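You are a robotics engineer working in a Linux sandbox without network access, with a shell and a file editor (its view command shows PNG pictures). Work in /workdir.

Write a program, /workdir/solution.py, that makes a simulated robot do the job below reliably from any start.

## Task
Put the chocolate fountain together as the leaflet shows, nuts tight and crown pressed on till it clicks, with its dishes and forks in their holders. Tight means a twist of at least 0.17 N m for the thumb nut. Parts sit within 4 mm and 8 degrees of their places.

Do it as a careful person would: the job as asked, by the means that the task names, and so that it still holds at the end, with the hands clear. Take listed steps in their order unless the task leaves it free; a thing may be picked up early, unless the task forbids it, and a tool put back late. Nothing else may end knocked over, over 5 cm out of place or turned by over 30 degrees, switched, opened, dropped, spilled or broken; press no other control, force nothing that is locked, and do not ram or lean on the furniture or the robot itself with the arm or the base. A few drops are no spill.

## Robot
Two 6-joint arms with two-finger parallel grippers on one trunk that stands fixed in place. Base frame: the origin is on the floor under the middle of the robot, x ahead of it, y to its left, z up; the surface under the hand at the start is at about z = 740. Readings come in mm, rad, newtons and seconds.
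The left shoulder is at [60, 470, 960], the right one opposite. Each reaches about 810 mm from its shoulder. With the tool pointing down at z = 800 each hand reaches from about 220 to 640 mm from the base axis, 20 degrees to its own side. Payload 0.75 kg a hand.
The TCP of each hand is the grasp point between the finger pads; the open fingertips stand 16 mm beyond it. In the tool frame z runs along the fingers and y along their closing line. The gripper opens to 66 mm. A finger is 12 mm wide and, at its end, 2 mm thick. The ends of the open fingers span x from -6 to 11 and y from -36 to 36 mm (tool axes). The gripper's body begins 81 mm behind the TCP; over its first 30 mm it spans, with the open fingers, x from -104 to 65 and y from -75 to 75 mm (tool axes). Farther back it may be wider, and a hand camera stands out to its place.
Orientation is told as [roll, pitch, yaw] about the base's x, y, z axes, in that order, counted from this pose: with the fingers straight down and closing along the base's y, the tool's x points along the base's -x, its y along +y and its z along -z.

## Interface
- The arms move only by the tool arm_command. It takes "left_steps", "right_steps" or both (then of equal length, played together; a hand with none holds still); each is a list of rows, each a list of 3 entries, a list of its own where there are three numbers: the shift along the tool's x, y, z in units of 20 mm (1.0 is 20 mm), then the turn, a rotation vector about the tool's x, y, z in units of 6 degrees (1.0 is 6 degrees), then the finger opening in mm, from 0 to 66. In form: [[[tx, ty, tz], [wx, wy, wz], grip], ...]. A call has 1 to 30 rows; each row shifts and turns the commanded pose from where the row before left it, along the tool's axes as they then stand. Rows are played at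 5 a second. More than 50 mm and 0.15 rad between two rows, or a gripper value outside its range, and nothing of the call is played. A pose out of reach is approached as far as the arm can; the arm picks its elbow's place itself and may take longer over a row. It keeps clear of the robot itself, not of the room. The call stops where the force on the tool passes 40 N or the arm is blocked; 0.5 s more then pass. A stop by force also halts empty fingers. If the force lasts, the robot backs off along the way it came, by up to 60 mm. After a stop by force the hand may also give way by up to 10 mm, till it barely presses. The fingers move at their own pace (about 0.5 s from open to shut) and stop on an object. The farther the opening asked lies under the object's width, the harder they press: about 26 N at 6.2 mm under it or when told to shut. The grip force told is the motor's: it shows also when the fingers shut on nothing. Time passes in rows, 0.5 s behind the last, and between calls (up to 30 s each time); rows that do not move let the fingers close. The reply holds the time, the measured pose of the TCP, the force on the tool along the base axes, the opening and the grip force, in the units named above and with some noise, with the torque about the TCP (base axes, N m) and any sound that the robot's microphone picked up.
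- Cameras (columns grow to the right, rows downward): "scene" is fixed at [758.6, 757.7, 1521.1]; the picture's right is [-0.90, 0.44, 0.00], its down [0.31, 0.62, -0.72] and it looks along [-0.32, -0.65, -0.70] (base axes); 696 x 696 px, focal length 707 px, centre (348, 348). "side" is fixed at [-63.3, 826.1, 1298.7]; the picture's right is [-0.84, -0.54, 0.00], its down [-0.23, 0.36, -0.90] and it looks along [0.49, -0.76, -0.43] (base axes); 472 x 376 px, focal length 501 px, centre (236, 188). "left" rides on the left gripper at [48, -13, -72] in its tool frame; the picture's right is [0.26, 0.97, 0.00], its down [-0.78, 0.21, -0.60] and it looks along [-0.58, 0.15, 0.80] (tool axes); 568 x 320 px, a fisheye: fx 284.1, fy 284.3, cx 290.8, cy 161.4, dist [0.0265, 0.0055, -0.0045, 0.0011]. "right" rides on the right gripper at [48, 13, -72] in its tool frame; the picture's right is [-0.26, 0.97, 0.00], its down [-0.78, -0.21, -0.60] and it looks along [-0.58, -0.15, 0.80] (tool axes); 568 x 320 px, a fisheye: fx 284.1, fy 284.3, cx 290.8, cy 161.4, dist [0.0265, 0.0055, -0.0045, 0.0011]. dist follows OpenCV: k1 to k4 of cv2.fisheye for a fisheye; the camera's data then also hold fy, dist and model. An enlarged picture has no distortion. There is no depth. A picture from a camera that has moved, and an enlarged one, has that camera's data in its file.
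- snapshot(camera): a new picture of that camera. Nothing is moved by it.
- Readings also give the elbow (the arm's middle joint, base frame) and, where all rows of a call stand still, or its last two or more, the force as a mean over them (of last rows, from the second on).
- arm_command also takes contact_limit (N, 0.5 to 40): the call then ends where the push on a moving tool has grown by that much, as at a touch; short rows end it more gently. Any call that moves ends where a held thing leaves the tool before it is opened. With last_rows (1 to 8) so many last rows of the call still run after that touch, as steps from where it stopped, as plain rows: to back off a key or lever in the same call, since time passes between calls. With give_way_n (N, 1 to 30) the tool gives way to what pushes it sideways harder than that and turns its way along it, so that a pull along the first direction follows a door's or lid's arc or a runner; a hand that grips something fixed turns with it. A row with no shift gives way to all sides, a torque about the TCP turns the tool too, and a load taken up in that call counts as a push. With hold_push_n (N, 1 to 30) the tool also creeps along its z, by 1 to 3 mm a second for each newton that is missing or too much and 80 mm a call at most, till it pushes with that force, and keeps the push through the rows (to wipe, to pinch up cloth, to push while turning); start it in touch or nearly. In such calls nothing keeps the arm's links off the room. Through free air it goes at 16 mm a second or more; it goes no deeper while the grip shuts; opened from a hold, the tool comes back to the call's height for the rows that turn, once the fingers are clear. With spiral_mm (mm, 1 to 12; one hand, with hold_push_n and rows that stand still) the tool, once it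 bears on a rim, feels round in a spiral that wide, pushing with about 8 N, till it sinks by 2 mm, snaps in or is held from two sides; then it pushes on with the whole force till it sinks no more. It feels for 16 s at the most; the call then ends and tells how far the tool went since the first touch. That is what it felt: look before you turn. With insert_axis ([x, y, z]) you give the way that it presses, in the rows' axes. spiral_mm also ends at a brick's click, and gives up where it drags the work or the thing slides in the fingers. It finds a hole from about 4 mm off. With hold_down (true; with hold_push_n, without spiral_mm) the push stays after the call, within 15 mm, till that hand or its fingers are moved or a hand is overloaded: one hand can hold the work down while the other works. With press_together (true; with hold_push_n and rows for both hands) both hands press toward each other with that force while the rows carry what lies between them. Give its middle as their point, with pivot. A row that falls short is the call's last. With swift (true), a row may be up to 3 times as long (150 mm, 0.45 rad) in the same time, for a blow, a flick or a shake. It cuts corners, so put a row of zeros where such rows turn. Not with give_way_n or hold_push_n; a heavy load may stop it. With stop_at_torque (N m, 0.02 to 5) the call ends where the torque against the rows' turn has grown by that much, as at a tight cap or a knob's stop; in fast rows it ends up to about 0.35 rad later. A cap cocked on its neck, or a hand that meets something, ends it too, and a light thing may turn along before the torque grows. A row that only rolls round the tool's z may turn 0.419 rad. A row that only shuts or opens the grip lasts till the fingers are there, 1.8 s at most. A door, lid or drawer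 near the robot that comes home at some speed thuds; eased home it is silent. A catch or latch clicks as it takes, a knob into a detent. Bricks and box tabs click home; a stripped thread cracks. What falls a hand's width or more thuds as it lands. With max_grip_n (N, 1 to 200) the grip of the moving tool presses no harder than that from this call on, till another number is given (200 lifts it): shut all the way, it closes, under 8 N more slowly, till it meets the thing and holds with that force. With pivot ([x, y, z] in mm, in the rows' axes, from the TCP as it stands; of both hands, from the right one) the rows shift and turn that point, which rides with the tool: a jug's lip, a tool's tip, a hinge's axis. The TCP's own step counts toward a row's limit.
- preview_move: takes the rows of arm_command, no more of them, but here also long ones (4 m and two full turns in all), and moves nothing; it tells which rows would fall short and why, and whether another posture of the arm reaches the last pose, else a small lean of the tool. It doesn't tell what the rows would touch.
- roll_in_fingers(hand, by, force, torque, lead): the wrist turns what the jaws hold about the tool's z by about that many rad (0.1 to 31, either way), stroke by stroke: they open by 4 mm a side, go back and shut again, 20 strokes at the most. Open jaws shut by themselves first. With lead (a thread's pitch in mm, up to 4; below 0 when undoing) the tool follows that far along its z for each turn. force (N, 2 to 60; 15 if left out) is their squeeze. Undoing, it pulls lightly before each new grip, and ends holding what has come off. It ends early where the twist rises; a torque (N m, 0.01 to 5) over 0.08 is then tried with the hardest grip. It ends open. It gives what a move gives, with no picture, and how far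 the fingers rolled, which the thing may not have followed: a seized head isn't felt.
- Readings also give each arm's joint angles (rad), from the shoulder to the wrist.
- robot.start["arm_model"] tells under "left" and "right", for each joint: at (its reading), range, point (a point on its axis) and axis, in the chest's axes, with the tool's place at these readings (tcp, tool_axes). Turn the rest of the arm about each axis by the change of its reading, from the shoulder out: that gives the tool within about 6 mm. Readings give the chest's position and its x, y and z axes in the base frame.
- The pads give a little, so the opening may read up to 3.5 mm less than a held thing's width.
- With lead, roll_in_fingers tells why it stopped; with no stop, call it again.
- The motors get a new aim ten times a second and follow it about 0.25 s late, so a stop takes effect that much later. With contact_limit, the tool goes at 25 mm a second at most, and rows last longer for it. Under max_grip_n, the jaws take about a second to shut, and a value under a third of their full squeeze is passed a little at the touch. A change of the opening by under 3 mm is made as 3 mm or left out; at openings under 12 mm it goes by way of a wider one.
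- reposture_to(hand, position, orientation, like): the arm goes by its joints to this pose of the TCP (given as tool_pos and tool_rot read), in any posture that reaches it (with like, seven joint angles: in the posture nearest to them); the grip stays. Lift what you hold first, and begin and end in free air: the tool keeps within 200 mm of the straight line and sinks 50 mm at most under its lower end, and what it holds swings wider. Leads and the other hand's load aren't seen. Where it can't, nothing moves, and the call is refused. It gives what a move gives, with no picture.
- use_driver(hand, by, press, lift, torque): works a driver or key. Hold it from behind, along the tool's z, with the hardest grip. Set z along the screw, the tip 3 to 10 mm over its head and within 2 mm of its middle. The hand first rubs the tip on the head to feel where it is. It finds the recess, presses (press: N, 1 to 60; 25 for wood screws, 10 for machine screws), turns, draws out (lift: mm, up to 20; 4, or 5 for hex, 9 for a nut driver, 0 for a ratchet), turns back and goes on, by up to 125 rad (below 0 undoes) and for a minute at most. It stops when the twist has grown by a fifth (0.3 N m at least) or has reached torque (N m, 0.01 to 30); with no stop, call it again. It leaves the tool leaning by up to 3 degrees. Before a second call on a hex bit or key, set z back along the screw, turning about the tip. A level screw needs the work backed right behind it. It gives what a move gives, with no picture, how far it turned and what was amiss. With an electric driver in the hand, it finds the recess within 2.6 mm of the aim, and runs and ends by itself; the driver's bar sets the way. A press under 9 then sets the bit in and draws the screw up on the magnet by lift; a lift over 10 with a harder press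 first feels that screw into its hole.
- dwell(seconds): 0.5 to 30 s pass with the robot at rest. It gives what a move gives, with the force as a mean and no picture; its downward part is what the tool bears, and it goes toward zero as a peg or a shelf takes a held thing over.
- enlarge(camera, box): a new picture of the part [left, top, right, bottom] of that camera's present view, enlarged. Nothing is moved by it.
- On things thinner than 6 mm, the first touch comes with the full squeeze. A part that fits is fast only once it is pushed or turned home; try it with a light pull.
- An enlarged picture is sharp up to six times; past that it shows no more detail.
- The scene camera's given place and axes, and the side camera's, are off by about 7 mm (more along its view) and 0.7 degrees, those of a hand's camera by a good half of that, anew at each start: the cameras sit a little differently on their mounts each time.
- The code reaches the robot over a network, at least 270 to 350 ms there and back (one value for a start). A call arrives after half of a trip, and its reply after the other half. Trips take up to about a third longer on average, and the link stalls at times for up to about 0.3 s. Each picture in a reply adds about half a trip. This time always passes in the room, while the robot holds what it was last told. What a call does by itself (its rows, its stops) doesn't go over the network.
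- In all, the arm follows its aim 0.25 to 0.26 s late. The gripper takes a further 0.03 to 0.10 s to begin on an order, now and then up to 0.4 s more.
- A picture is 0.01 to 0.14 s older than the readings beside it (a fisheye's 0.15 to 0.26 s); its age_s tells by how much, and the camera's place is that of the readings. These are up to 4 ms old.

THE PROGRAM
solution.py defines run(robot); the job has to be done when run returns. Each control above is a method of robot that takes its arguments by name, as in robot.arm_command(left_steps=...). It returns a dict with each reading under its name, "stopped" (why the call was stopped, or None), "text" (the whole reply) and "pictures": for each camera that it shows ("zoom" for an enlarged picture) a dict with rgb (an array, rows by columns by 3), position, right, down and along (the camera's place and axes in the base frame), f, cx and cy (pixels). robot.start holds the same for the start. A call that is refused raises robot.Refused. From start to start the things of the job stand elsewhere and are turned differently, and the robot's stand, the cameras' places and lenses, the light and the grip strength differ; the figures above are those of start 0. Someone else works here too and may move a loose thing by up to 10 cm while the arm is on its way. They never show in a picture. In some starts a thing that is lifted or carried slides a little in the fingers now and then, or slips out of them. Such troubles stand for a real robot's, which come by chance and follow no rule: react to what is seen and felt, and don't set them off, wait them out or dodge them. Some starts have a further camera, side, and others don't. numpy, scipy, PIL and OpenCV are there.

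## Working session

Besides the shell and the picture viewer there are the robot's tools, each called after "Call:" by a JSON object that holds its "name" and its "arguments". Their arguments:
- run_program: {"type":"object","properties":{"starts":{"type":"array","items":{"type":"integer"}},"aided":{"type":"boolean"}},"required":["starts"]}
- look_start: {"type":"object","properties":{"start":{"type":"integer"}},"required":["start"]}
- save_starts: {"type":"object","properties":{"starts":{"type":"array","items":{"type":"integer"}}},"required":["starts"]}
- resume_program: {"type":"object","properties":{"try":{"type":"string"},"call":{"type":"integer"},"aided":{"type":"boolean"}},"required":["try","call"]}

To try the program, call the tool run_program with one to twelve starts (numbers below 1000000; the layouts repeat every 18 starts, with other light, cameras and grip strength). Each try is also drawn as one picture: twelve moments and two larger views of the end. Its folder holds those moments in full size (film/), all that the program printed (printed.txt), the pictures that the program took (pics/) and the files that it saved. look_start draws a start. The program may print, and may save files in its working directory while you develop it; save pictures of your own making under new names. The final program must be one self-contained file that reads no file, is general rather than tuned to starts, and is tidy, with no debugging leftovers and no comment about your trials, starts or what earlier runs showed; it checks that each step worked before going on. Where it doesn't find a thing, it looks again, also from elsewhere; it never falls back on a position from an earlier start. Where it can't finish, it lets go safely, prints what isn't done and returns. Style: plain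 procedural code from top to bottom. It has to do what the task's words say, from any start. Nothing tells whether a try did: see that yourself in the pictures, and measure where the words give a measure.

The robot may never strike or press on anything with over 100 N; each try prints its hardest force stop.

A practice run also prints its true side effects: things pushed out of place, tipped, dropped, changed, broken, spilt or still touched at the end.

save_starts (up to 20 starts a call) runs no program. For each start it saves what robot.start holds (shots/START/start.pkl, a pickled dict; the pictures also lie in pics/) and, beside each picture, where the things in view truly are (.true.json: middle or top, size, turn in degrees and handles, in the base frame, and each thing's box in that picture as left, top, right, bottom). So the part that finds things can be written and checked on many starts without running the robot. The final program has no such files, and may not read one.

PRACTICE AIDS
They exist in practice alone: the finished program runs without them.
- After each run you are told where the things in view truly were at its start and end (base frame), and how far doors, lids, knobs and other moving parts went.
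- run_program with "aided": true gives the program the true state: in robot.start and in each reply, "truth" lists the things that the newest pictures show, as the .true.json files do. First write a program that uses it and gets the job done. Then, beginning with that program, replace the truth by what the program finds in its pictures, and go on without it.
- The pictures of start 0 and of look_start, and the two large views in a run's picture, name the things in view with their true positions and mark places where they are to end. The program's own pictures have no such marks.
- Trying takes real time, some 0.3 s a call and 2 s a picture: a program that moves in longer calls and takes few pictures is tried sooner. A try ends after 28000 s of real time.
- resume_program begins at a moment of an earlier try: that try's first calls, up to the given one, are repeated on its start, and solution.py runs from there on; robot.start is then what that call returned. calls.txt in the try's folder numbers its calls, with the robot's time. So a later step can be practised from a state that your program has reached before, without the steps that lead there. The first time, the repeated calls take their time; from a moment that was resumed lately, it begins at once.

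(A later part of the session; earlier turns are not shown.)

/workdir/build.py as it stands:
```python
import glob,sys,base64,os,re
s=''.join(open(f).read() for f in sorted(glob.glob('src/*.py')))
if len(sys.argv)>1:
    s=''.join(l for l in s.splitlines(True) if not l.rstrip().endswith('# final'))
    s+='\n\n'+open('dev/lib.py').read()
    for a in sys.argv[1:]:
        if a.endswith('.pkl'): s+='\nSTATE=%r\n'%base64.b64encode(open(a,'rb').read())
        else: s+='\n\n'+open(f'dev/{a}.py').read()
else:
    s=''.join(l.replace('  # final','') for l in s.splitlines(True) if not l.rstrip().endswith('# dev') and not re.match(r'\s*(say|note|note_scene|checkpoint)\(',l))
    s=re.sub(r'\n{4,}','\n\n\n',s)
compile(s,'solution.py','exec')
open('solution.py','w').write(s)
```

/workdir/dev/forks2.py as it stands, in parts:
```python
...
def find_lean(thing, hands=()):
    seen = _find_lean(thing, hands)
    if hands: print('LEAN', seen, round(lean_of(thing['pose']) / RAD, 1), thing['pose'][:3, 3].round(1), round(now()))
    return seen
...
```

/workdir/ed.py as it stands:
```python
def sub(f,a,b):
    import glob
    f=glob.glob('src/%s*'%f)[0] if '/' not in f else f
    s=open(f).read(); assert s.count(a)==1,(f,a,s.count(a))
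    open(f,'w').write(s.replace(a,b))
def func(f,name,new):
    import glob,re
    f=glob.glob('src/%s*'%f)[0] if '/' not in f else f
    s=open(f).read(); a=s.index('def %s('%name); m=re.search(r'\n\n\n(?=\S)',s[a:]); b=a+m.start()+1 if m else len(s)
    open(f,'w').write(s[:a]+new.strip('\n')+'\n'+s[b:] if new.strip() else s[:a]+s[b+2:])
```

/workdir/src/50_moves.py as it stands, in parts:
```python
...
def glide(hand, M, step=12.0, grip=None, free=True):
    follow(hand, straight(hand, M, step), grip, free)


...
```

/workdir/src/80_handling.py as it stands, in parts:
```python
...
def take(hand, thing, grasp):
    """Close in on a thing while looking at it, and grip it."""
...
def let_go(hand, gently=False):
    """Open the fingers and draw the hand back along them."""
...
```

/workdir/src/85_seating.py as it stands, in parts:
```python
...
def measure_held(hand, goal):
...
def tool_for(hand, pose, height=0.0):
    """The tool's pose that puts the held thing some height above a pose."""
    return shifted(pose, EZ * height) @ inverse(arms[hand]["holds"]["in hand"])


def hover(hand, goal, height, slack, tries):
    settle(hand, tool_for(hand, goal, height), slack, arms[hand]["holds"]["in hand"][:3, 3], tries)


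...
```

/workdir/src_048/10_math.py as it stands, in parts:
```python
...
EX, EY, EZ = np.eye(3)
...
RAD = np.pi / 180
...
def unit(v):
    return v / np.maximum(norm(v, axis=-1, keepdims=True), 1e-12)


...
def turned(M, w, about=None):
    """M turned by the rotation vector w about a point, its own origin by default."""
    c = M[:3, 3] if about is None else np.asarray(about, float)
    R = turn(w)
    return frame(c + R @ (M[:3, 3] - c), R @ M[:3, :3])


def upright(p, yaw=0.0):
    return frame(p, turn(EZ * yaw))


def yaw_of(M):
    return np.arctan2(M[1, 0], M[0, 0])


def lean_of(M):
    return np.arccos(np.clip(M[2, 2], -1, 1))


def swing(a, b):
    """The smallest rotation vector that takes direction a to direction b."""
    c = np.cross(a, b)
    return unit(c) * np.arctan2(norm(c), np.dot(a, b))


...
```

```bash
cd /workdir && cat u7.py; cat > u10.py <<'EOF'
from u7 import *
import itertools
Q=[r for r in R if r['S']!='end' and r['true']]
for key,g in itertools.groupby(Q,lambda r:(r['run'],tuple(r['socket'][:2].round()))):
    g=list(g); out=[]
    for r in g:
        a=r['ahead'][:2]; s=np.array([-a[1],a[0]]); l=r['lean']
        out.append('S%d(%4.1f,%4.1f)'%(r['S'],l@a,l@s))
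    print(key[0][-3:],'%4d %4d'%key[1],g[0]['hand'][0],'tilt %2d'%np.degrees(np.arccos(-g[0]['tool'][2,2])),' '.join(out))
EOF
python3 u10.py | tail -45
```

```text
import glob,pickle,numpy as np
np.set_printoptions(suppress=True, linewidth=200, precision=1)
def stream(p):
    with open(p,'rb') as f:
        while True:
            try: yield from pickle.load(f)
            except EOFError: return
R=[dict(r,run=d[14:]) for d in sorted(glob.glob('runs/049_*')) for r in stream(d+'/recs.pkl')]
n=np.linalg.norm
for r in R:
    r['lean']=np.degrees(r['after'][:2,2]);r['mid']=(r['after'][:3,3]+79*r['after'][:3,2]-r['socket'])[:2]
if __name__=='__main__':
  for S in range(6):
    Q=[r for r in R if r['S']==S and r['true']]
    L=np.array([n(r['lean']) for r in Q]);T=np.array([n(r['true'][0]) for r in Q]);tt=np.array([r['true'][1] for r in Q])
    print(S,len(Q),'seen %.2f'%np.mean([r['seen'] for r in Q]),'lean hist',np.histogram(L,[0,1,1.5,2,2.5,3,4,19])[0],'true tilt',np.bincount(tt.astype(int),minlength=7),'true mid',np.histogram(T,[0,1.5,2.5,3.3,4.01,5,20])[0],'along d %.2f'%np.mean([r['lean']@r['d'][:2]>0 for r in Q]))
  Q=[r for r in R if r['true'] and r['seen']]
  for tag,k in (('side',lambda r:r['run'][0]=='2' and r['S']!='end'),('noside',lambda r:r['run'][0]=='6' and r['S']!='end'),('end side',lambda r:r['run'][0]=='2' and r['S']=='end'),('end noside',lambda r:r['run'][0]=='6' and r['S']=='end')):
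    E=np.array([r['mid']-r['true'][0] for r in Q if k(r)]);D=np.array([n(r['lean'])-r['true'][1] for r in Q if k(r)])
    print(tag,len(E),'mid err pct',np.percentile(n(E,axis=1),[50,75,90,97]),'tilt err',np.percentile(D,[3,10,50,90,97]))
200   64 -124 r tilt 45 S3(-0.6, 2.4) S2( 3.0, 2.7) S1(-3.6,-1.8) S4(-1.5, 2.7) S0(-2.6,-2.2) S5(-0.6, 0.2)
200  -64 -124 l tilt 66 S1(-3.4, 0.6) S4(-2.1,-2.1) S2( 3.2,-1.1) S0( 2.5,-2.6) S5( 0.3, 0.3) S3( 2.2,-2.5) S0( 2.4,-2.7) S3(-0.4,-3.6) S5( 0.1,-0.2) S0(-0.8, 3.0) S3(-2.3, 1.9) S4( 2.6,-2.7) S1(-3.7, 2.2) S2( 2.2,-1.0) S2( 1.3, 0.2)
200  -64  124 l tilt 45 S0(-3.2, 0.4) S2( 1.7, 0.3) S4(-3.3,-1.9) S3(-0.4, 1.5) S1(-2.6,-1.4) S5( 0.1, 0.1)
200   64  124 l tilt 45 S3( 0.3,-3.0) S0( 0.7,-3.1) S4( 3.0, 0.0) S5(-0.4, 0.0) S2( 1.1,-0.2) S1(-3.5,-0.7) S2( 1.9, 0.4)
201   64 -124 r tilt 45 S3( 0.1, 2.2) S2( 1.7, 0.4) S4( 3.1,-1.0) S0(-2.2, 0.8) S5( 0.2,-0.4) S1(-1.5, 3.0) S1(-2.3,-0.3) S0(-2.4,-2.5) S2( 2.5,-2.8)
201  -64 -124 l tilt 66 S1(-3.0,-1.4) S2( 3.6,-0.1) S0(-3.0,-1.7) S4(-4.2,-0.5) S3(-0.4, 2.3) S5(-0.3, 3.1) S2( 2.8,-1.8) S1(-4.6, 1.4) S0(-0.8, 3.3)
201  -64  124 l tilt 46 S1(-2.6, 0.0) S4(-1.8,-1.3) S5( 0.2,-0.5) S0(-1.4,-1.3) S3(-0.4, 2.4) S2( 3.1, 1.8) S0( 2.1, 1.4) S3( 1.6,-2.8) S1(-1.6, 0.0)
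201   64  124 l tilt 46 S0(-0.5,-0.2) S5( 1.4,-0.3) S1(-3.1,-0.3) S4(-0.9,-2.9) S2(-4.7, 0.0) S3(-1.1, 1.6)
203   64 -124 r tilt 72 S4(-2.2, 3.6) S0( 1.7,-2.8) S2( 1.8, 0.0) S5( 1.0,-0.0) S1(-6.3, 1.9) S3( 3.2, 4.1) S0( 0.1, 2.5) S3( 0.2,-1.3)
203  -64 -124 l tilt 46 S0(-0.3,-0.2) S4( 2.3,-0.6) S3( 0.5,-2.1) S2( 3.0,-0.7) S1(-2.0,-0.2) S5( 0.0, 0.6)
203  -64  124 l tilt 45 S2( 2.4,-0.2) S1(-2.0, 0.4) S5(-2.7,-0.6) S0(-0.2, 0.2) S3( 0.4, 2.0) S4(-0.2, 0.1)
203   64  124 l tilt 46 S0( 0.1, 0.1) S1(-2.6,-0.4) S4(-3.2, 1.4) S2(-1.9, 2.4) S5( 1.2,-0.8) S3( 0.7, 3.3) S0(-0.2, 0.3)
206   64 -124 r tilt 45 S2( 3.7, 0.1) S0(-0.9, 3.4) S1(-1.9,-0.7) S5(-1.5,-0.1) S4( 3.5, 1.7) S3(-1.0,-1.7)
206  -64 -124 l tilt 66 S5(-0.0,-0.1) S2( 1.2,-0.3) S0(-0.0, 0.2) S1(-3.3, 2.5) S3( 0.2, 1.6) S4(-0.5,-0.1) S1(-4.1, 0.8) S3( 0.1, 1.2) S2( 1.2, 0.0)
206  -64  124 l tilt 44 S4(-1.1,-2.1) S1(-1.9,-1.9) S3( 0.9,-3.4) S2( 2.9,-0.8) S5(-2.1,-0.9) S0(-0.2,-0.3)
206   64  124 l tilt 45 S1(-0.8,-0.5) S4(-3.6,-2.4) S3( 1.4,-3.0) S5(-2.7,-0.7) S2( 3.0, 1.5) S0(-2.8,-2.3) S1(-1.4,-0.4)
207   64 -124 r tilt 44 S2( 3.7, 0.6) S1(-3.9,-1.2) S4( 2.3,-1.8) S5( 2.3, 0.8) S0( 2.7,-2.1) S3(-0.8, 3.1) S2( 2.3,-0.3) S1(-0.7, 0.4)
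207  -64 -124 l tilt 65 S3( 0.3, 2.4) S5(-3.6,-1.7) S2( 1.6,-0.1) S0( 2.8,-0.2) S4( 0.2,-0.0) S1(-3.6,-0.0) S3( 0.4,-1.6)
207  -64  124 l tilt 45 S4( 2.4,-1.3) S1(-1.9,-0.6) S0( 0.7, 0.0) S2( 1.7, 0.2) S3(-0.1, 1.3) S5( 0.2,-0.1)
600   64 -124 r tilt 45 S4( 0.4, 0.2) S1(-2.4,-0.1) S0(-1.5, 0.2) S2( 1.5,-1.7) S3(-0.2,-1.8) S5( 0.4, 0.2)
600  -64 -124 l tilt 67 S0(-1.8, 2.6) S1(-3.4, 1.2) S5(-2.8, 0.2) S3( 0.1,-1.7) S4(-0.9, 0.2) S2( 2.6,-1.3) S4( 1.9,-0.2) S1(-3.6, 3.1) S3(-0.2,-0.3) S5( 0.6,-0.4) S2(-3.2,-0.0) S0(-2.7, 0.3) S2( 3.1, 0.9) S0( 5.3,-1.3) S3(-0.6, 2.1)
600  -64  124 l tilt 44 S5( 2.2, 0.0) S3( 0.0, 1.7) S0(-1.2,-1.1) S1(-1.8, 0.2) S2( 2.0,-0.0) S4(-2.4,-0.1) S1(-1.5, 0.3)
600   64  124 l tilt 44 S3(-0.2,-2.2) S2( 0.3,-1.6) S4( 0.2,-0.3) S5(-0.4,-1.9) S1(-3.3,-0.2) S0( 2.0, 1.3) S1(-3.9,-0.9) S0(-3.3, 0.6) S3(-2.5,-4.3)
602   64 -124 r tilt 45 S1(-2.3, 0.5) S2( 2.1,-0.4) S5(-0.3,-2.0) S0(-3.1,-0.9) S3(-0.3,-1.7) S4( 0.6, 0.3)
602  -64 -124 l tilt 65 S0(-2.4,-1.5) S5( 2.0, 1.3) S3( 2.2,-2.6) S2( 2.7,-0.1) S1(-2.4,-1.0) S4(-1.9,-1.4) S3( 0.3,-1.8)
602  -64  124 l tilt 45 S1(-5.1,-0.2) S4(-1.2,-0.4) S2( 0.6,-1.7) S3(-0.9,-3.8) S5(-2.9,-0.1) S5(-2.5, 0.5) S2( 1.9,-0.4) S3( 0.0,-2.2) S4( 0.2, 0.2) S1(-1.7,-0.1) S0(-0.2, 0.1)
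602   64  124 l tilt 44 S2(-1.2,-0.2) S0(-0.5, 0.3) S5( 0.8,-0.0) S4( 0.0, 0.3) S1(-3.1,-0.1) S3(-2.1,-1.9) S0( 1.4,-1.2)
604   64 -124 r tilt 45 S0(-2.4, 0.3) S4( 0.1, 0.1) S5( 0.6, 0.2) S2(-2.5,-0.4) S1(-2.2,-0.1) S3(-0.4, 2.7) S1(-2.7, 0.3) S2( 3.7, 0.4) S3( 0.0, 2.1)
604  -64 -124 l tilt 65 S0( 0.0,-0.2) S3( 0.0, 1.4) S4(-2.9,-1.9) S1(-4.0, 0.3) S5( 0.2, 0.2) S2( 2.8, 0.6) S1(-3.5,-0.8) S3(-0.1, 1.8)
604  -64  124 l tilt 46 S0( 3.9, 1.3) S4(-1.6, 2.9) S1(-2.2, 0.1) S3( 0.0, 2.1) S5(-2.5,-0.1) S2( 2.2, 0.8) S2( 3.4, 0.0) S0(-0.5,-2.7) S1(-2.1,-0.4)
604   64  124 l tilt 45 S4(-2.4,-2.4) S3(-2.1,-2.6) S5(-1.5,-0.5) S1(-4.9,-0.1) S0(-3.7, 0.2) S2(-0.6, 0.0)
605   64 -124 r tilt 45 S2( 2.3,-0.2) S1(-2.4,-0.7) S5(-0.0,-0.2) S4(-0.5, 1.4) S3( 0.0, 1.2) S0(-1.0,-3.4) S2( 1.3,-0.3)
605  -64 -124 l tilt 66 S3( 0.1,-1.1) S1(-1.3,-0.0) S2( 1.4,-0.1) S5(-0.1, 0.2) S4( 0.0,-0.1) S0( 3.4, 0.1) S5(-3.0, 2.2) S3(-0.7, 4.1) S1(-1.9, 0.1) S2( 1.5,-0.1) S4(-0.3,-3.4) S0( 0.1, 0.1)
605  -64  124 l tilt 45 S2( 2.2, 1.3) S5(-3.5,-1.8) S4( 3.5, 2.1) S1(-1.7, 1.0) S0( 1.6, 1.6) S3( 0.3, 3.5) S3( 0.8, 3.2) S2( 2.9, 0.7) S0(-0.1, 0.1)
605   64  124 l tilt 45 S5(-1.2,-0.3) S4( 0.9, 3.2) S1(-3.4, 0.1) S2( 3.7, 1.5) S0(-1.4,-0.3) S3( 1.6, 2.7) S2( 3.3, 1.7) S3(-2.8, 1.7) S0(-1.3,-0.8)
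610   64 -124 r tilt 45 S3(-0.9,-2.5) S4( 0.4, 0.2) S1(-2.9, 0.3) S2( 3.7,-0.0) S0(-3.2, 1.3) S5(-0.1, 0.0)
610  -64 -124 l tilt 58 S2( 3.6,-1.0) S5(-1.4,-1.8) S4(-0.1,-1.3) S3( 2.8,-2.0) S0( 0.0, 0.7) S1(-2.4,-1.1) S2( 2.3,-0.9) S1(-2.4,-0.5) S0(-1.2,-1.9)
610  -64  124 l tilt 43 S4(-2.5,-1.0) S2( 2.2,-0.5) S3(-1.3,-2.1) S5(-1.6, 0.4) S0(-5.8, 0.4) S1(-4.1, 1.0) S4( 4.3,-1.4) S0(-1.0,-0.1) S2( 0.4,-0.9) S1(-3.6,-0.5) S3( 0.9, 2.6) S5(-1.7,-0.3)
```

```bash
cd /workdir && grep -n "def swing(" -A6 src/10_math.py && grep -n "def turned(" -A6 src/10_math.py && grep -n "def unit(" -A3 src/10_math.py && cat > e51.py <<'EOF'
from ed import *
func('85','stand_fork','''
def stand_fork(hand, fork, goal, grasp):
    """Let a fork go just off the floor of its socket; if it falls aslant, take it again and lean it a little the other way."""
    lean = np.zeros(3)
    for again in range(8):
        if again:
            take(hand, fork, grasp)
        goal = upright(goal[:3, 3], yaw_of(fork["pose"]))
        glide(hand, tool_for(hand, goal, 3), 4, free=False)
        measure_held(hand, goal)
        hover(hand, turned(goal, lean), 0.7, 0.6, 4)
        let_go(hand, gently=True)
        fork["pose"] = goal.copy()
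        if not find_lean(fork, [hand]) or lean_of(fork["pose"]) < 1.4 * RAD:
            return
        lean += 0.6 * RAD * unit(swing(fork["pose"][:3, 2], EZ))
''')
EOF
python3 e51.py && sed -i "s/round(lean_of(thing\['pose'\]) \/ RAD, 1), thing/(thing['pose'][:2, 2] \/ RAD).round(1), thing/" dev/forks2.py && python3 build.py full forks2
```

```text
73:def swing(a, b):
74-    """The smallest rotation vector that takes direction a to direction b."""
75-    c = np.cross(a, b)
76-    return unit(c) * np.arctan2(norm(c), np.dot(a, b))
77-
78-
79-def blend(A, B, t):
54:def turned(M, w, about=None):
55-    """M turned by the rotation vector w about a point, its own origin by default."""
56-    c = M[:3, 3] if about is None else np.asarray(about, float)
57-    R = turn(w)
58-    return frame(c + R @ (M[:3, 3] - c), R @ M[:3, :3])
59-
60-
22:def unit(v):
23-    return v / np.maximum(norm(v, axis=-1, keepdims=True), 1e-12)
24-
25-
```

Call:
{"name": "run_program", "arguments": {"starts": [203,200,604,605,611,207], "aided": true}}

```text
start 203: the program ran to its end; ended at 613 s after 345 calls; force stops 0; side effects: none; picture: runs/051_start203/film.png
truly, at the start (base frame, mm): fountain bowl middle [566.0, 303.0, 770.0], turned -89.0 degrees; fountain tower middle [328.0, 311.0, 837.0], turned 8.0 degrees; fountain auger middle [610.0, -80.0, 845.0], turned -90.0 degrees; large fountain tier middle [504.0, -302.0, 769.0], turned 4.0 degrees; medium fountain tier middle [321.0, -450.0, 769.0], turned 166.0 degrees; small fountain tier middle [327.0, -291.0, 769.0], turned 105.0 degrees; sprinkle dish middle [254.0, 81.0, 770.0], turned 88.0 degrees; sprinkle dish middle [300.0, -180.0, 770.0], turned -90.0 degrees; dipping fork middle [608.0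, 158.0, 831.0], turned -90.0 degrees; dipping fork middle [610.0, 100.0, 831.0], turned -90.0 degrees; dipping fork middle [608.0, 38.0, 831.0], turned -90.0 degrees; dipping fork middle [608.0, -22.0, 831.0], turned -90.0 degrees; thumb nut middle [331.0, 86.0, 759.0], turned 21.0 degrees; thumb nut middle [292.0, 199.0, 759.0], turned 128.0 degrees; fountain crown middle [266.0, 10.0, 775.0], turned 19.0 degrees; fountain base middle [465.0, -20.0, 798.0], turned -90.0 degrees
truly, at the end (base frame, mm): fountain bowl middle [566.0, 303.0, 770.0], turned -89.0 degrees; fountain tower middle [328.0, 311.0, 837.0], turned 8.0 degrees; fountain auger middle [610.0, -80.0, 845.0], turned -90.0 degrees; large fountain tier middle [504.0, -302.0, 769.0], turned 4.0 degrees; medium fountain tier middle [321.0, -450.0, 769.0], turned 166.0 degrees; small fountain tier middle [327.0, -291.0, 769.0], turned 105.0 degrees; sprinkle dish middle [254.0, 81.0, 770.0], turned 88.0 degrees; sprinkle dish middle [300.0, -180.0, 770.0], turned -90.0 degrees; dipping fork middle [529.0, 105.0, 843.0], turned -102.0 degrees; dipping fork middle [401.0, 104.0, 843.0], turned 171.0 degrees; dipping fork middle [401.0, -145.0, 843.0], turned -103.0 degrees; dipping fork middle [529.0, -145.0, 843.0], turned -82.0 degrees; thumb nut middle [331.0, 86.0, 759.0], turned 21.0 degrees; thumb nut middle [292.0, 199.0, 759.0], turned 128.0 degrees; fountain crown middle [266.0, 10.0, 775.0], turned 19.0 degrees; truffle middle [500.0, 683.0, 748.0], turned 36.0 degrees
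LEAN True [-0.5  0.1] [  64.2 -124.3   12.2] 189
LEAN True [-0.3  0.1] [ -64.6 -124.2   11.1] 291
LEAN True [ 0.4 -1.4] [-64.  124.4  11.9] 386
LEAN True [0.4 0.5] [-64.2 123.8  11.6] 415
LEAN True [ 0.  -3.6] [ 63.5 124.5  11.9] 507
LEAN True [-0.2  0.5] [ 64.7 123.5  10.7] 537
END True (np.float64(1.0), 0)
END True (np.float64(1.0), 0)
END True (np.float64(0.0), 0)
END True (np.float64(1.0), 0)

start 200: the program ran to its end; ended at 1052 s after 640 calls; force stops 0; side effects: none; picture: runs/051_start200/film.png
truly, at the start (base frame, mm): fountain bowl middle [595.0, 357.0, 770.0], turned 102.0 degrees; fountain tower middle [357.0, 308.0, 837.0], turned 103.0 degrees; fountain auger middle [660.0, -30.0, 845.0], turned -90.0 degrees; large fountain tier middle [595.0, -280.0, 769.0], turned -90.0 degrees; medium fountain tier middle [401.0, -383.0, 769.0], turned 45.0 degrees; small fountain tier middle [388.0, -219.0, 769.0], turned 101.0 degrees; sprinkle dish middle [364.0, -12.0, 770.0], turned -175.0 degrees; sprinkle dish middle [380.0, -100.0, 770.0], turned 77.0 degrees; dipping fork middle [659.0, 208.0, 831.0], turned -90.0 degrees; dipping fork middle [661.0, 153.0, 831.0], turned -90.0 degrees; dipping fork middle [659.0, 88.0, 831.0], turned -90.0 degrees; dipping fork middle [659.0, 28.0, 831.0], turned -90.0 degrees; thumb nut middle [442.0, 292.0, 759.0], turned -80.0 degrees; thumb nut middle [450.0, 363.0, 759.0], turned 79.0 degrees; fountain crown middle [316.0, 68.0, 775.0], turned -98.0 degrees; fountain base middle [515.0, 30.0, 798.0], turned -90.0 degrees
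truly, at the end (base frame, mm): fountain bowl middle [595.0, 357.0, 770.0], turned 102.0 degrees; fountain tower middle [357.0, 308.0, 837.0], turned 103.0 degrees; fountain auger middle [660.0, -30.0, 845.0], turned -90.0 degrees; large fountain tier middle [595.0, -280.0, 769.0], turned -90.0 degrees; medium fountain tier middle [401.0, -383.0, 769.0], turned 45.0 degrees; small fountain tier middle [388.0, -219.0, 769.0], turned 101.0 degrees; sprinkle dish middle [364.0, -12.0, 770.0], turned -175.0 degrees; sprinkle dish middle [380.0, -100.0, 770.0], turned 77.0 degrees; dipping fork middle [579.0, 153.0, 843.0], turned -102.0 degrees; dipping fork middle [451.0, 155.0, 843.0], turned 169.0 degrees; dipping fork middle [578.0, -94.0, 843.0], turned -118.0 degrees; dipping fork middle [455.0, -95.0, 843.0], turned -53.0 degrees; thumb nut middle [442.0, 292.0, 759.0], turned -80.0 degrees; thumb nut middle [450.0, 363.0, 759.0], turned 79.0 degrees; fountain crown middle [316.0, 68.0, 775.0], turned -98.0 degrees
LEAN True [-1.7 -2.8] [  65.  -123.8   12.1] 310
LEAN True [1.8 2.1] [  63.3 -124.9   12. ] 342
LEAN True [-1.  -1.8] [  64.1 -123.9   12.3] 372
LEAN True [-1.7 -2.3] [  64.3 -124.7   12.5] 403
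LEAN True [0.3 0.8] [  63.6 -125.1   12.2] 435
LEAN True [1.7 0.5] [ -64.3 -126.    11.3] 539
LEAN True [ 0.6 -3.9] [ -64.7 -122.6   10.7] 567
LEAN True [-3.4 -0.4] [ -63.4 -123.    11.7] 601
LEAN True [ 3.3 -2. ] [ -65.  -123.    11.1] 631
LEAN True [-2.8  1.8] [ -64.  -126.9   11.6] 665
LEAN True [-2.6 -0.9] [ -64.  -125.7   11.9] 696
LEAN True [1.6 3. ] [ -64.2 -127.    12.2] 726
LEAN True [ 3.1 -0.4] [ -64.9 -126.3   10.4] 760
LEAN True [-0.3  4.4] [-63.5 122.9  12. ] 850
LEAN True [-0.   0.9] [-63.4 123.6  11.9] 883
LEAN True [-0.1  0.6] [ 64.2 123.5  11.5] 978
END True (np.float64(1.0), 0)
END True (np.float64(4.1), 4)
END True (np.float64(1.0), 0)
END True (np.float64(1.0), 0)

start 604: the program ran to its end; ended at 1248 s after 667 calls; force stops 0; side effects: none; picture: runs/051_start604/film.png
truly, at the start (base frame, mm): fountain bowl middle [580.0, 385.0, 770.0], turned -179.0 degrees; fountain tower middle [386.0, 402.0, 837.0], turned -117.0 degrees; fountain auger middle [660.0, -30.0, 845.0], turned -90.0 degrees; large fountain tier middle [595.0, -280.0, 769.0], turned -90.0 degrees; medium fountain tier middle [518.0, -429.0, 769.0], turned -58.0 degrees; small fountain tier middle [345.0, -275.0, 769.0], turned -146.0 degrees; sprinkle dish middle [334.0, -40.0, 770.0], turned 18.0 degrees; sprinkle dish middle [477.0, -271.0, 770.0], turned -109.0 degrees; dipping fork middle [659.0, 208.0, 831.0], turned -90.0 degrees; dipping fork middle [661.0, 153.0, 831.0], turned -90.0 degrees; dipping fork middle [659.0, 88.0, 831.0], turned -90.0 degrees; dipping fork middle [659.0, 28.0, 831.0], turned -90.0 degrees; thumb nut middle [291.0, 98.0, 753.0], turned 80.0 degrees; thumb nut middle [410.0, 283.0, 759.0], turned 159.0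 degrees; fountain crown middle [382.0, 223.0, 775.0], turned -83.0 degrees; fountain base middle [515.0, 30.0, 798.0], turned -90.0 degrees
truly, at the end (base frame, mm): fountain bowl middle [580.0, 385.0, 770.0], turned -179.0 degrees; fountain tower middle [386.0, 402.0, 837.0], turned -117.0 degrees; fountain auger middle [660.0, -30.0, 845.0], turned -90.0 degrees; large fountain tier middle [595.0, -280.0, 769.0], turned -90.0 degrees; medium fountain tier middle [518.0, -429.0, 769.0], turned -58.0 degrees; small fountain tier middle [345.0, -275.0, 769.0], turned -146.0 degrees; sprinkle dish middle [334.0, -40.0, 770.0], turned 18.0 degrees; sprinkle dish middle [477.0, -271.0, 770.0], turned -109.0 degrees; dipping fork middle [579.0, 152.0, 843.0], turned -118.0 degrees; dipping fork middle [450.0, 151.0, 843.0], turned 163.0 degrees; dipping fork middle [579.0, -94.0, 843.0], turned -119.0 degrees; dipping fork middle [451.0, -94.0, 843.0], turned -52.0 degrees; thumb nut middle [290.0, 98.0, 753.0], turned 80.0 degrees; thumb nut middle [410.0, 283.0, 759.0], turned 159.0 degrees; fountain crown middle [382.0, 223.0, 775.0], turned -83.0 degrees
LEAN True [ 1.6 -1.1] [  63.9 -124.5   12.2] 314
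LEAN True [ 1.3 -2. ] [  64.5 -124.    11.3] 348
LEAN True [-3.5  0.8] [  65.4 -125.3   11.4] 376
LEAN True [-4.5 -1.5] [  65.8 -122.8   12. ] 413
LEAN True [-2.3  1.2] [  64.7 -125.1   11.1] 444
LEAN True [1.7 1.9] [  63.7 -124.9   10.8] 477
LEAN True [-2.2 -1.8] [  64.8 -123.2   12. ] 511
LEAN True [ 0.8 -0.5] [  64.6 -124.8   12.3] 545
LEAN True [ 0.7 -3.3] [ -63.6 -126.2   12. ] 651
LEAN True [-0.2 -0.6] [ -63.6 -126.4   11.7] 686
LEAN True [-0.4  3.8] [-63.4 123.   11.6] 783
LEAN True [-0.   1.5] [-64.1 124.   11.8] 818
LEAN True [-0.6 -3.1] [-63.9 125.7  11.4] 851
LEAN True [-0.5  4.1] [-63.5 123.2  11.7] 885
LEAN True [ 0.2 -1.5] [-64.3 124.5  11.8] 919
LEAN True [ 1.4 -0.6] [-64.8 122.6  11.5] 948
LEAN True [-0.1  1.5] [-63.8 123.9  11.8] 984
LEAN True [-1.  -0.3] [-64.1 124.2  11.8] 1017
LEAN True [-0.8  2.5] [ 63.2 121.6  11.7] 1106
LEAN True [-1.7  3.7] [ 64.4 122.8  11.8] 1138
LEAN True [-0.4 -0. ] [ 63.7 122.5  11.8] 1171
END True (np.float64(0.0), 0)
END True (np.float64(0.0), 0)
END True (np.float64(3.2), 3)
END True (np.float64(2.0), 2)

start 605: the program ran to its end; ended at 1013 s after 542 calls; force stops 0; side effects: none; picture: runs/051_start605/film.png
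truly, at the start (base frame, mm): fountain bowl middle [565.0, 392.0, 770.0], turned -111.0 degrees; fountain tower middle [375.0, 370.0, 837.0], turned -90.0 degrees; fountain auger middle [660.0, -30.0, 845.0], turned -90.0 degrees; large fountain tier middle [595.0, -280.0, 769.0], turned -90.0 degrees; medium fountain tier middle [526.0, -426.0, 769.0], turned 97.0 degrees; small fountain tier middle [425.0, -245.0, 769.0], turned -90.0 degrees; sprinkle dish middle [349.0, -76.0, 770.0], turned -139.0 degrees; sprinkle dish middle [370.0, -329.0, 770.0], turned 0.0 degrees; dipping fork middle [659.0, 208.0, 831.0], turned -90.0 degrees; dipping fork middle [660.0, 150.0, 831.0], turned -90.0 degrees; dipping fork middle [659.0, 88.0, 831.0], turned -90.0 degrees; dipping fork middle [659.0, 28.0, 831.0], turned -90.0 degrees; thumb nut middle [399.0, 35.0, 759.0], turned 18.0 degrees; thumb nut middle [279.0, 160.0, 753.0], turned -90.0 degrees; fountain crown middle [302.0, -214.0, 775.0], turned 168.0 degrees; fountain base middle [515.0, 30.0, 798.0], turned -90.0 degrees
truly, at the end (base frame, mm): fountain bowl middle [565.0, 392.0, 770.0], turned -111.0 degrees; fountain tower middle [375.0, 370.0, 837.0], turned -90.0 degrees; fountain auger middle [660.0, -30.0, 845.0], turned -90.0 degrees; large fountain tier middle [595.0, -280.0, 769.0], turned -90.0 degrees; medium fountain tier middle [526.0, -426.0, 769.0], turned 97.0 degrees; small fountain tier middle [425.0, -245.0, 769.0], turned -90.0 degrees; sprinkle dish middle [349.0, -76.0, 770.0], turned -139.0 degrees; sprinkle dish middle [370.0, -329.0, 770.0], turned 0.0 degrees; dipping fork middle [580.0, 154.0, 843.0], turned -98.0 degrees; dipping fork middle [452.0, 154.0, 843.0], turned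 178.0 degrees; dipping fork middle [578.0, -94.0, 843.0], turned -126.0 degrees; dipping fork middle [448.0, -95.0, 843.0], turned -51.0 degrees; thumb nut middle [399.0, 35.0, 759.0], turned 18.0 degrees; thumb nut middle [279.0, 160.0, 753.0], turned -90.0 degrees; fountain crown middle [302.0, -214.0, 775.0], turned 168.0 degrees
LEAN True [-1.4  0.5] [  64.3 -124.4   12.1] 346
LEAN True [ 3.1 -1.3] [  63.3 -123.8   12.4] 374
LEAN True [ 0. -0.] [  63.7 -123.7   12.2] 405
LEAN False [0. 0.] [ -64. -124.   12.] 498
LEAN True [-1.  -2.5] [-63.5 124.2  11.2] 582
LEAN True [ 1.7 -1. ] [-64.1 124.1  11.1] 615
LEAN True [-0.6  2.7] [-64.1 122.9  11.3] 647
LEAN True [0.1 1.2] [-63.2 123.9  11.4] 675
LEAN True [-2.6  3.6] [ 65.3 122.9  12.3] 765
LEAN True [ 1.7 -2.4] [ 63.6 124.8  11.5] 793
LEAN True [ 1.6 -2.6] [ 63.7 124.7  11.4] 821
LEAN True [ 0.5 -1.4] [ 63.5 124.1  12.3] 853
LEAN True [-2.1  4. ] [ 65.4 122.9  12. ] 885
LEAN True [-2.2  3.4] [ 65.3 123.1  12.4] 911
LEAN True [-0.4  1. ] [ 64.  123.9  12.3] 940
END True (np.float64(1.0), 0)
END True (np.float64(3.2), 3)
END True (np.float64(1.0), 0)
END True (np.float64(1.0), 0)

start 611: the program ran to its end; ended at 761 s after 369 calls; force stops 0; side effects: none; picture: runs/051_start611/film.png
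truly, at the start (base frame, mm): fountain bowl middle [554.0, 344.0, 770.0], turned -180.0 degrees; fountain tower middle [375.0, 370.0, 837.0], turned -90.0 degrees; fountain auger middle [660.0, -30.0, 845.0], turned -90.0 degrees; large fountain tier middle [595.0, -280.0, 769.0], turned -90.0 degrees; medium fountain tier middle [478.0, -431.0, 769.0], turned 57.0 degrees; small fountain tier middle [330.0, -337.0, 769.0], turned -113.0 degrees; sprinkle dish middle [313.0, -54.0, 770.0], turned 154.0 degrees; sprinkle dish middle [354.0, 153.0, 770.0], turned 176.0 degrees; dipping fork middle [659.0, 208.0, 831.0], turned -90.0 degrees; dipping fork middle [660.0, 150.0, 831.0], turned -90.0 degrees; dipping fork middle [659.0, 88.0, 831.0], turned -90.0 degrees; dipping fork middle [659.0, 28.0, 831.0], turned -90.0 degrees; thumb nut middle [305.0, 419.0, 759.0], turned -36.0 degrees; thumb nut middle [357.0, -190.0, 759.0], turned -10.0 degrees; fountain crown middle [380.0, 246.0, 775.0], turned -1.0 degrees; fountain base middle [515.0, 30.0, 798.0], turned -90.0 degrees
truly, at the end (base frame, mm): fountain bowl middle [554.0, 344.0, 770.0], turned -180.0 degrees; fountain tower middle [375.0, 370.0, 837.0], turned -90.0 degrees; fountain auger middle [660.0, -30.0, 845.0], turned -90.0 degrees; large fountain tier middle [595.0, -280.0, 769.0], turned -90.0 degrees; medium fountain tier middle [478.0, -431.0, 769.0], turned 57.0 degrees; small fountain tier middle [330.0, -337.0, 769.0], turned -113.0 degrees; sprinkle dish middle [313.0, -54.0, 770.0], turned 154.0 degrees; sprinkle dish middle [354.0, 153.0, 770.0], turned 176.0 degrees; dipping fork middle [580.0, 155.0, 843.0], turned -112.0 degrees; dipping fork middle [453.0, 151.0, 843.0],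 turned -175.0 degrees; dipping fork middle [579.0, -95.0, 843.0], turned -121.0 degrees; dipping fork middle [452.0, -93.0, 843.0], turned -53.0 degrees; thumb nut middle [305.0, 419.0, 759.0], turned -36.0 degrees; thumb nut middle [357.0, -190.0, 759.0], turned -9.0 degrees; fountain crown middle [380.0, 246.0, 775.0], turned -1.0 degrees
LEAN True [-1.3 -2.8] [  64.9 -123.5   12.2] 302
LEAN True [ 1.4 -2.8] [  63.7 -123.7   12.3] 332
LEAN True [0.4 2.8] [  63.8 -124.2   12.2] 364
LEAN True [-0.1  0.1] [  64.4 -124.4   12.2] 395
LEAN True [ 0.1 -0.3] [ -63.9 -126.6   12. ] 488
LEAN True [ 0.8 -0.4] [-64.4 124.1  11.8] 577
LEAN True [-1.2  1.2] [ 64.3 122.9  11.8] 663
LEAN True [0.4 0.6] [ 64.1 123.   11.9] 688
END True (np.float64(1.0), 0)
END True (np.float64(1.4), 0)
END True (np.float64(3.6), 3)
END True (np.float64(1.4), 1)

start 207: the program ran to its end; ended at 860 s after 385 calls; force stops 0; side effects: none; picture: runs/051_start207/film.png
truly, at the start (base frame, mm): fountain bowl middle [611.0, 352.0, 770.0], turned 69.0 degrees; fountain tower middle [378.0, 246.0, 837.0], turned -27.0 degrees; fountain auger middle [660.0, -80.0, 845.0], turned -90.0 degrees; large fountain tier middle [572.0, -307.0, 769.0], turned -95.0 degrees; medium fountain tier middle [535.0, -490.0, 769.0], turned -61.0 degrees; small fountain tier middle [340.0, -289.0, 769.0], turned -142.0 degrees; sprinkle dish middle [333.0, -76.0, 770.0], turned 77.0 degrees; sprinkle dish middle [445.0, -354.0, 770.0], turned -150.0 degrees; dipping fork middle [658.0, 158.0, 831.0], turned -90.0 degrees; dipping fork middle [660.0, 103.0, 831.0], turned -90.0 degrees; dipping fork middle [658.0, 38.0, 831.0], turned -90.0 degrees; dipping fork middle [658.0, -22.0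, 831.0], turned -90.0 degrees; thumb nut middle [287.0, 120.0, 752.0], turned 88.0 degrees; thumb nut middle [344.0, 358.0, 759.0], turned -7.0 degrees; fountain crown middle [320.0, -1.0, 775.0], turned -108.0 degrees; fountain base middle [515.0, -20.0, 798.0], turned -90.0 degrees
truly, at the end (base frame, mm): fountain bowl middle [611.0, 352.0, 770.0], turned 69.0 degrees; fountain tower middle [378.0, 246.0, 837.0], turned -27.0 degrees; fountain auger middle [660.0, -80.0, 845.0], turned -90.0 degrees; large fountain tier middle [572.0, -307.0, 769.0], turned -95.0 degrees; medium fountain tier middle [535.0, -490.0, 769.0], turned -61.0 degrees; small fountain tier middle [340.0, -289.0, 769.0], turned -142.0 degrees; sprinkle dish middle [333.0, -76.0, 770.0], turned 77.0 degrees; sprinkle dish middle [445.0, -354.0, 770.0], turned -150.0 degrees; dipping fork middle [453.0, 103.0, 843.0], turned -175.0 degrees; dipping fork middle [578.0, -144.0, 843.0], turned -64.0 degrees; dipping fork middle [452.0, -143.0, 843.0], turned -77.0 degrees; dipping fork middle [659.0, -22.0, 831.0], turned -90.0 degrees; thumb nut middle [287.0, 120.0, 752.0], turned 88.0 degrees; thumb nut middle [344.0, 358.0, 759.0], turned -7.0 degrees; fountain crown middle [320.0, -1.0, 775.0], turned -108.0 degrees
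LEAN True [-0.6 -0.2] [  64.1 -124.5   10.8] 329
LEAN True [-1.2  1.5] [ -64.4 -125.5   11.7] 441
LEAN True [0.1 0.3] [ -63.7 -125.5   11.7] 470
LEAN True [ 1.3 -2.6] [-64.1 124.2  11.5] 575
LEAN True [-0.7  2.1] [-64.6 123.3  11.8] 612
LEAN True [ 0.8 -1.2] [-63.6 123.6  11.4] 644
[655] no hand can bring the fork to its place
[655] no hand can bring the fork to its place
[655] no hand can bring the fork to its place
[655] no hand can bring the fork to its place
[655] no hand can bring the fork to its place
[655] no hand can bring the fork to its place
[655] no hand can bring the fork to its place
[655] no hand can bring the fork to its place
END True (np.float64(1.0), 0)
END True (np.float64(1.4), 0)
END True (np.float64(2.2), 2)
END False (np.float64(126.0), 2)
```

```bash
cd /workdir && cat > e52.py <<'EOF'
from ed import *
sub('85','for again in range(8):','for again in range(12):')
sub('85','lean_of(fork["pose"]) < 1.4 * RAD:','lean_of(fork["pose"]) < (1.4 + 0.1 * again) * RAD:')
sub('85','lean += 0.6 * RAD','lean += 0.2 * RAD')
EOF
python3 e52.py && python3 build.py && cp solution.py sol_052_final.py && rm -rf src_052 && cp -r src src_052 && diff sol_048_final.py solution.py; python3 -m pyflakes solution.py 2>/dev/null | head; python3 -c "print([(s,s%18) for s in (217,218,220,221,223,224,225,226,228,229,230,232)])"
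```

```text
860c860
< def send(hand, aims, grip=None):
---
> def send(hand, aims, grip=None, **options):
875c875
<         reply = read(link["robot"].arm_command(**{hand + "_steps": rows[k:k + 30]}))
---
>         reply = read(link["robot"].arm_command(**{hand + "_steps": rows[k:k + 30]}, **options))
1860c1860,1870
< def let_go(hand):
---
> def slacken(hand, opening):
>     """Ease the grip and part the fingers slowly, so that they do not flick what they held."""
>     rest = [arms[hand]["aim"]]
>     try:
>         send(hand, rest * 3, 0, max_grip_n=2)
>         send(hand, rest, opening, max_grip_n=2)
>     finally:
>         send(hand, rest, opening, max_grip_n=200)
> 
> 
> def let_go(hand, gently=False):
1863a1874,1875
>     if gently:
>         slacken(hand, KINDS[thing["name"]]["width"] + 3.3)
1986,1988c1998,2001
< def stand_fork(hand, fork, goal):
<     """Let a fork go just off the floor of its socket, so that it stays upright; if it falls across the socket, take it again."""
<     for again in range(4):
---
> def stand_fork(hand, fork, goal, grasp):
>     """Let a fork go just off the floor of its socket; if it falls aslant, take it again and lean it a little the other way."""
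>     lean = np.zeros(3)
>     for again in range(12):
1990c2003
<             take(hand, fork, inverse(fork["in hand"]))
---
>             take(hand, fork, grasp)
1994,1996c2007,2010
<         hover(hand, goal, 0.7, 0.6, 4)
<         let_go(hand)
<         if not find_lean(fork, [hand]) or lean_of(fork["pose"]) < 2.8 * RAD:
---
>         hover(hand, turned(goal, lean), 0.7, 0.6, 4)
>         let_go(hand, gently=True)
>         fork["pose"] = goal.copy()
>         if not find_lean(fork, [hand]) or lean_of(fork["pose"]) < (1.4 + 0.1 * again) * RAD:
1997a2012
>         lean += 0.2 * RAD * unit(swing(fork["pose"][:3, 2], EZ))
2210c2225
<                 stand_fork(hand, thing, goal)
---
>                 stand_fork(hand, thing, goal, grasp)
[(217, 1), (218, 2), (220, 4), (221, 5), (223, 7), (224, 8), (225, 9), (226, 10), (228, 12), (229, 13), (230, 14), (232, 16)]
```

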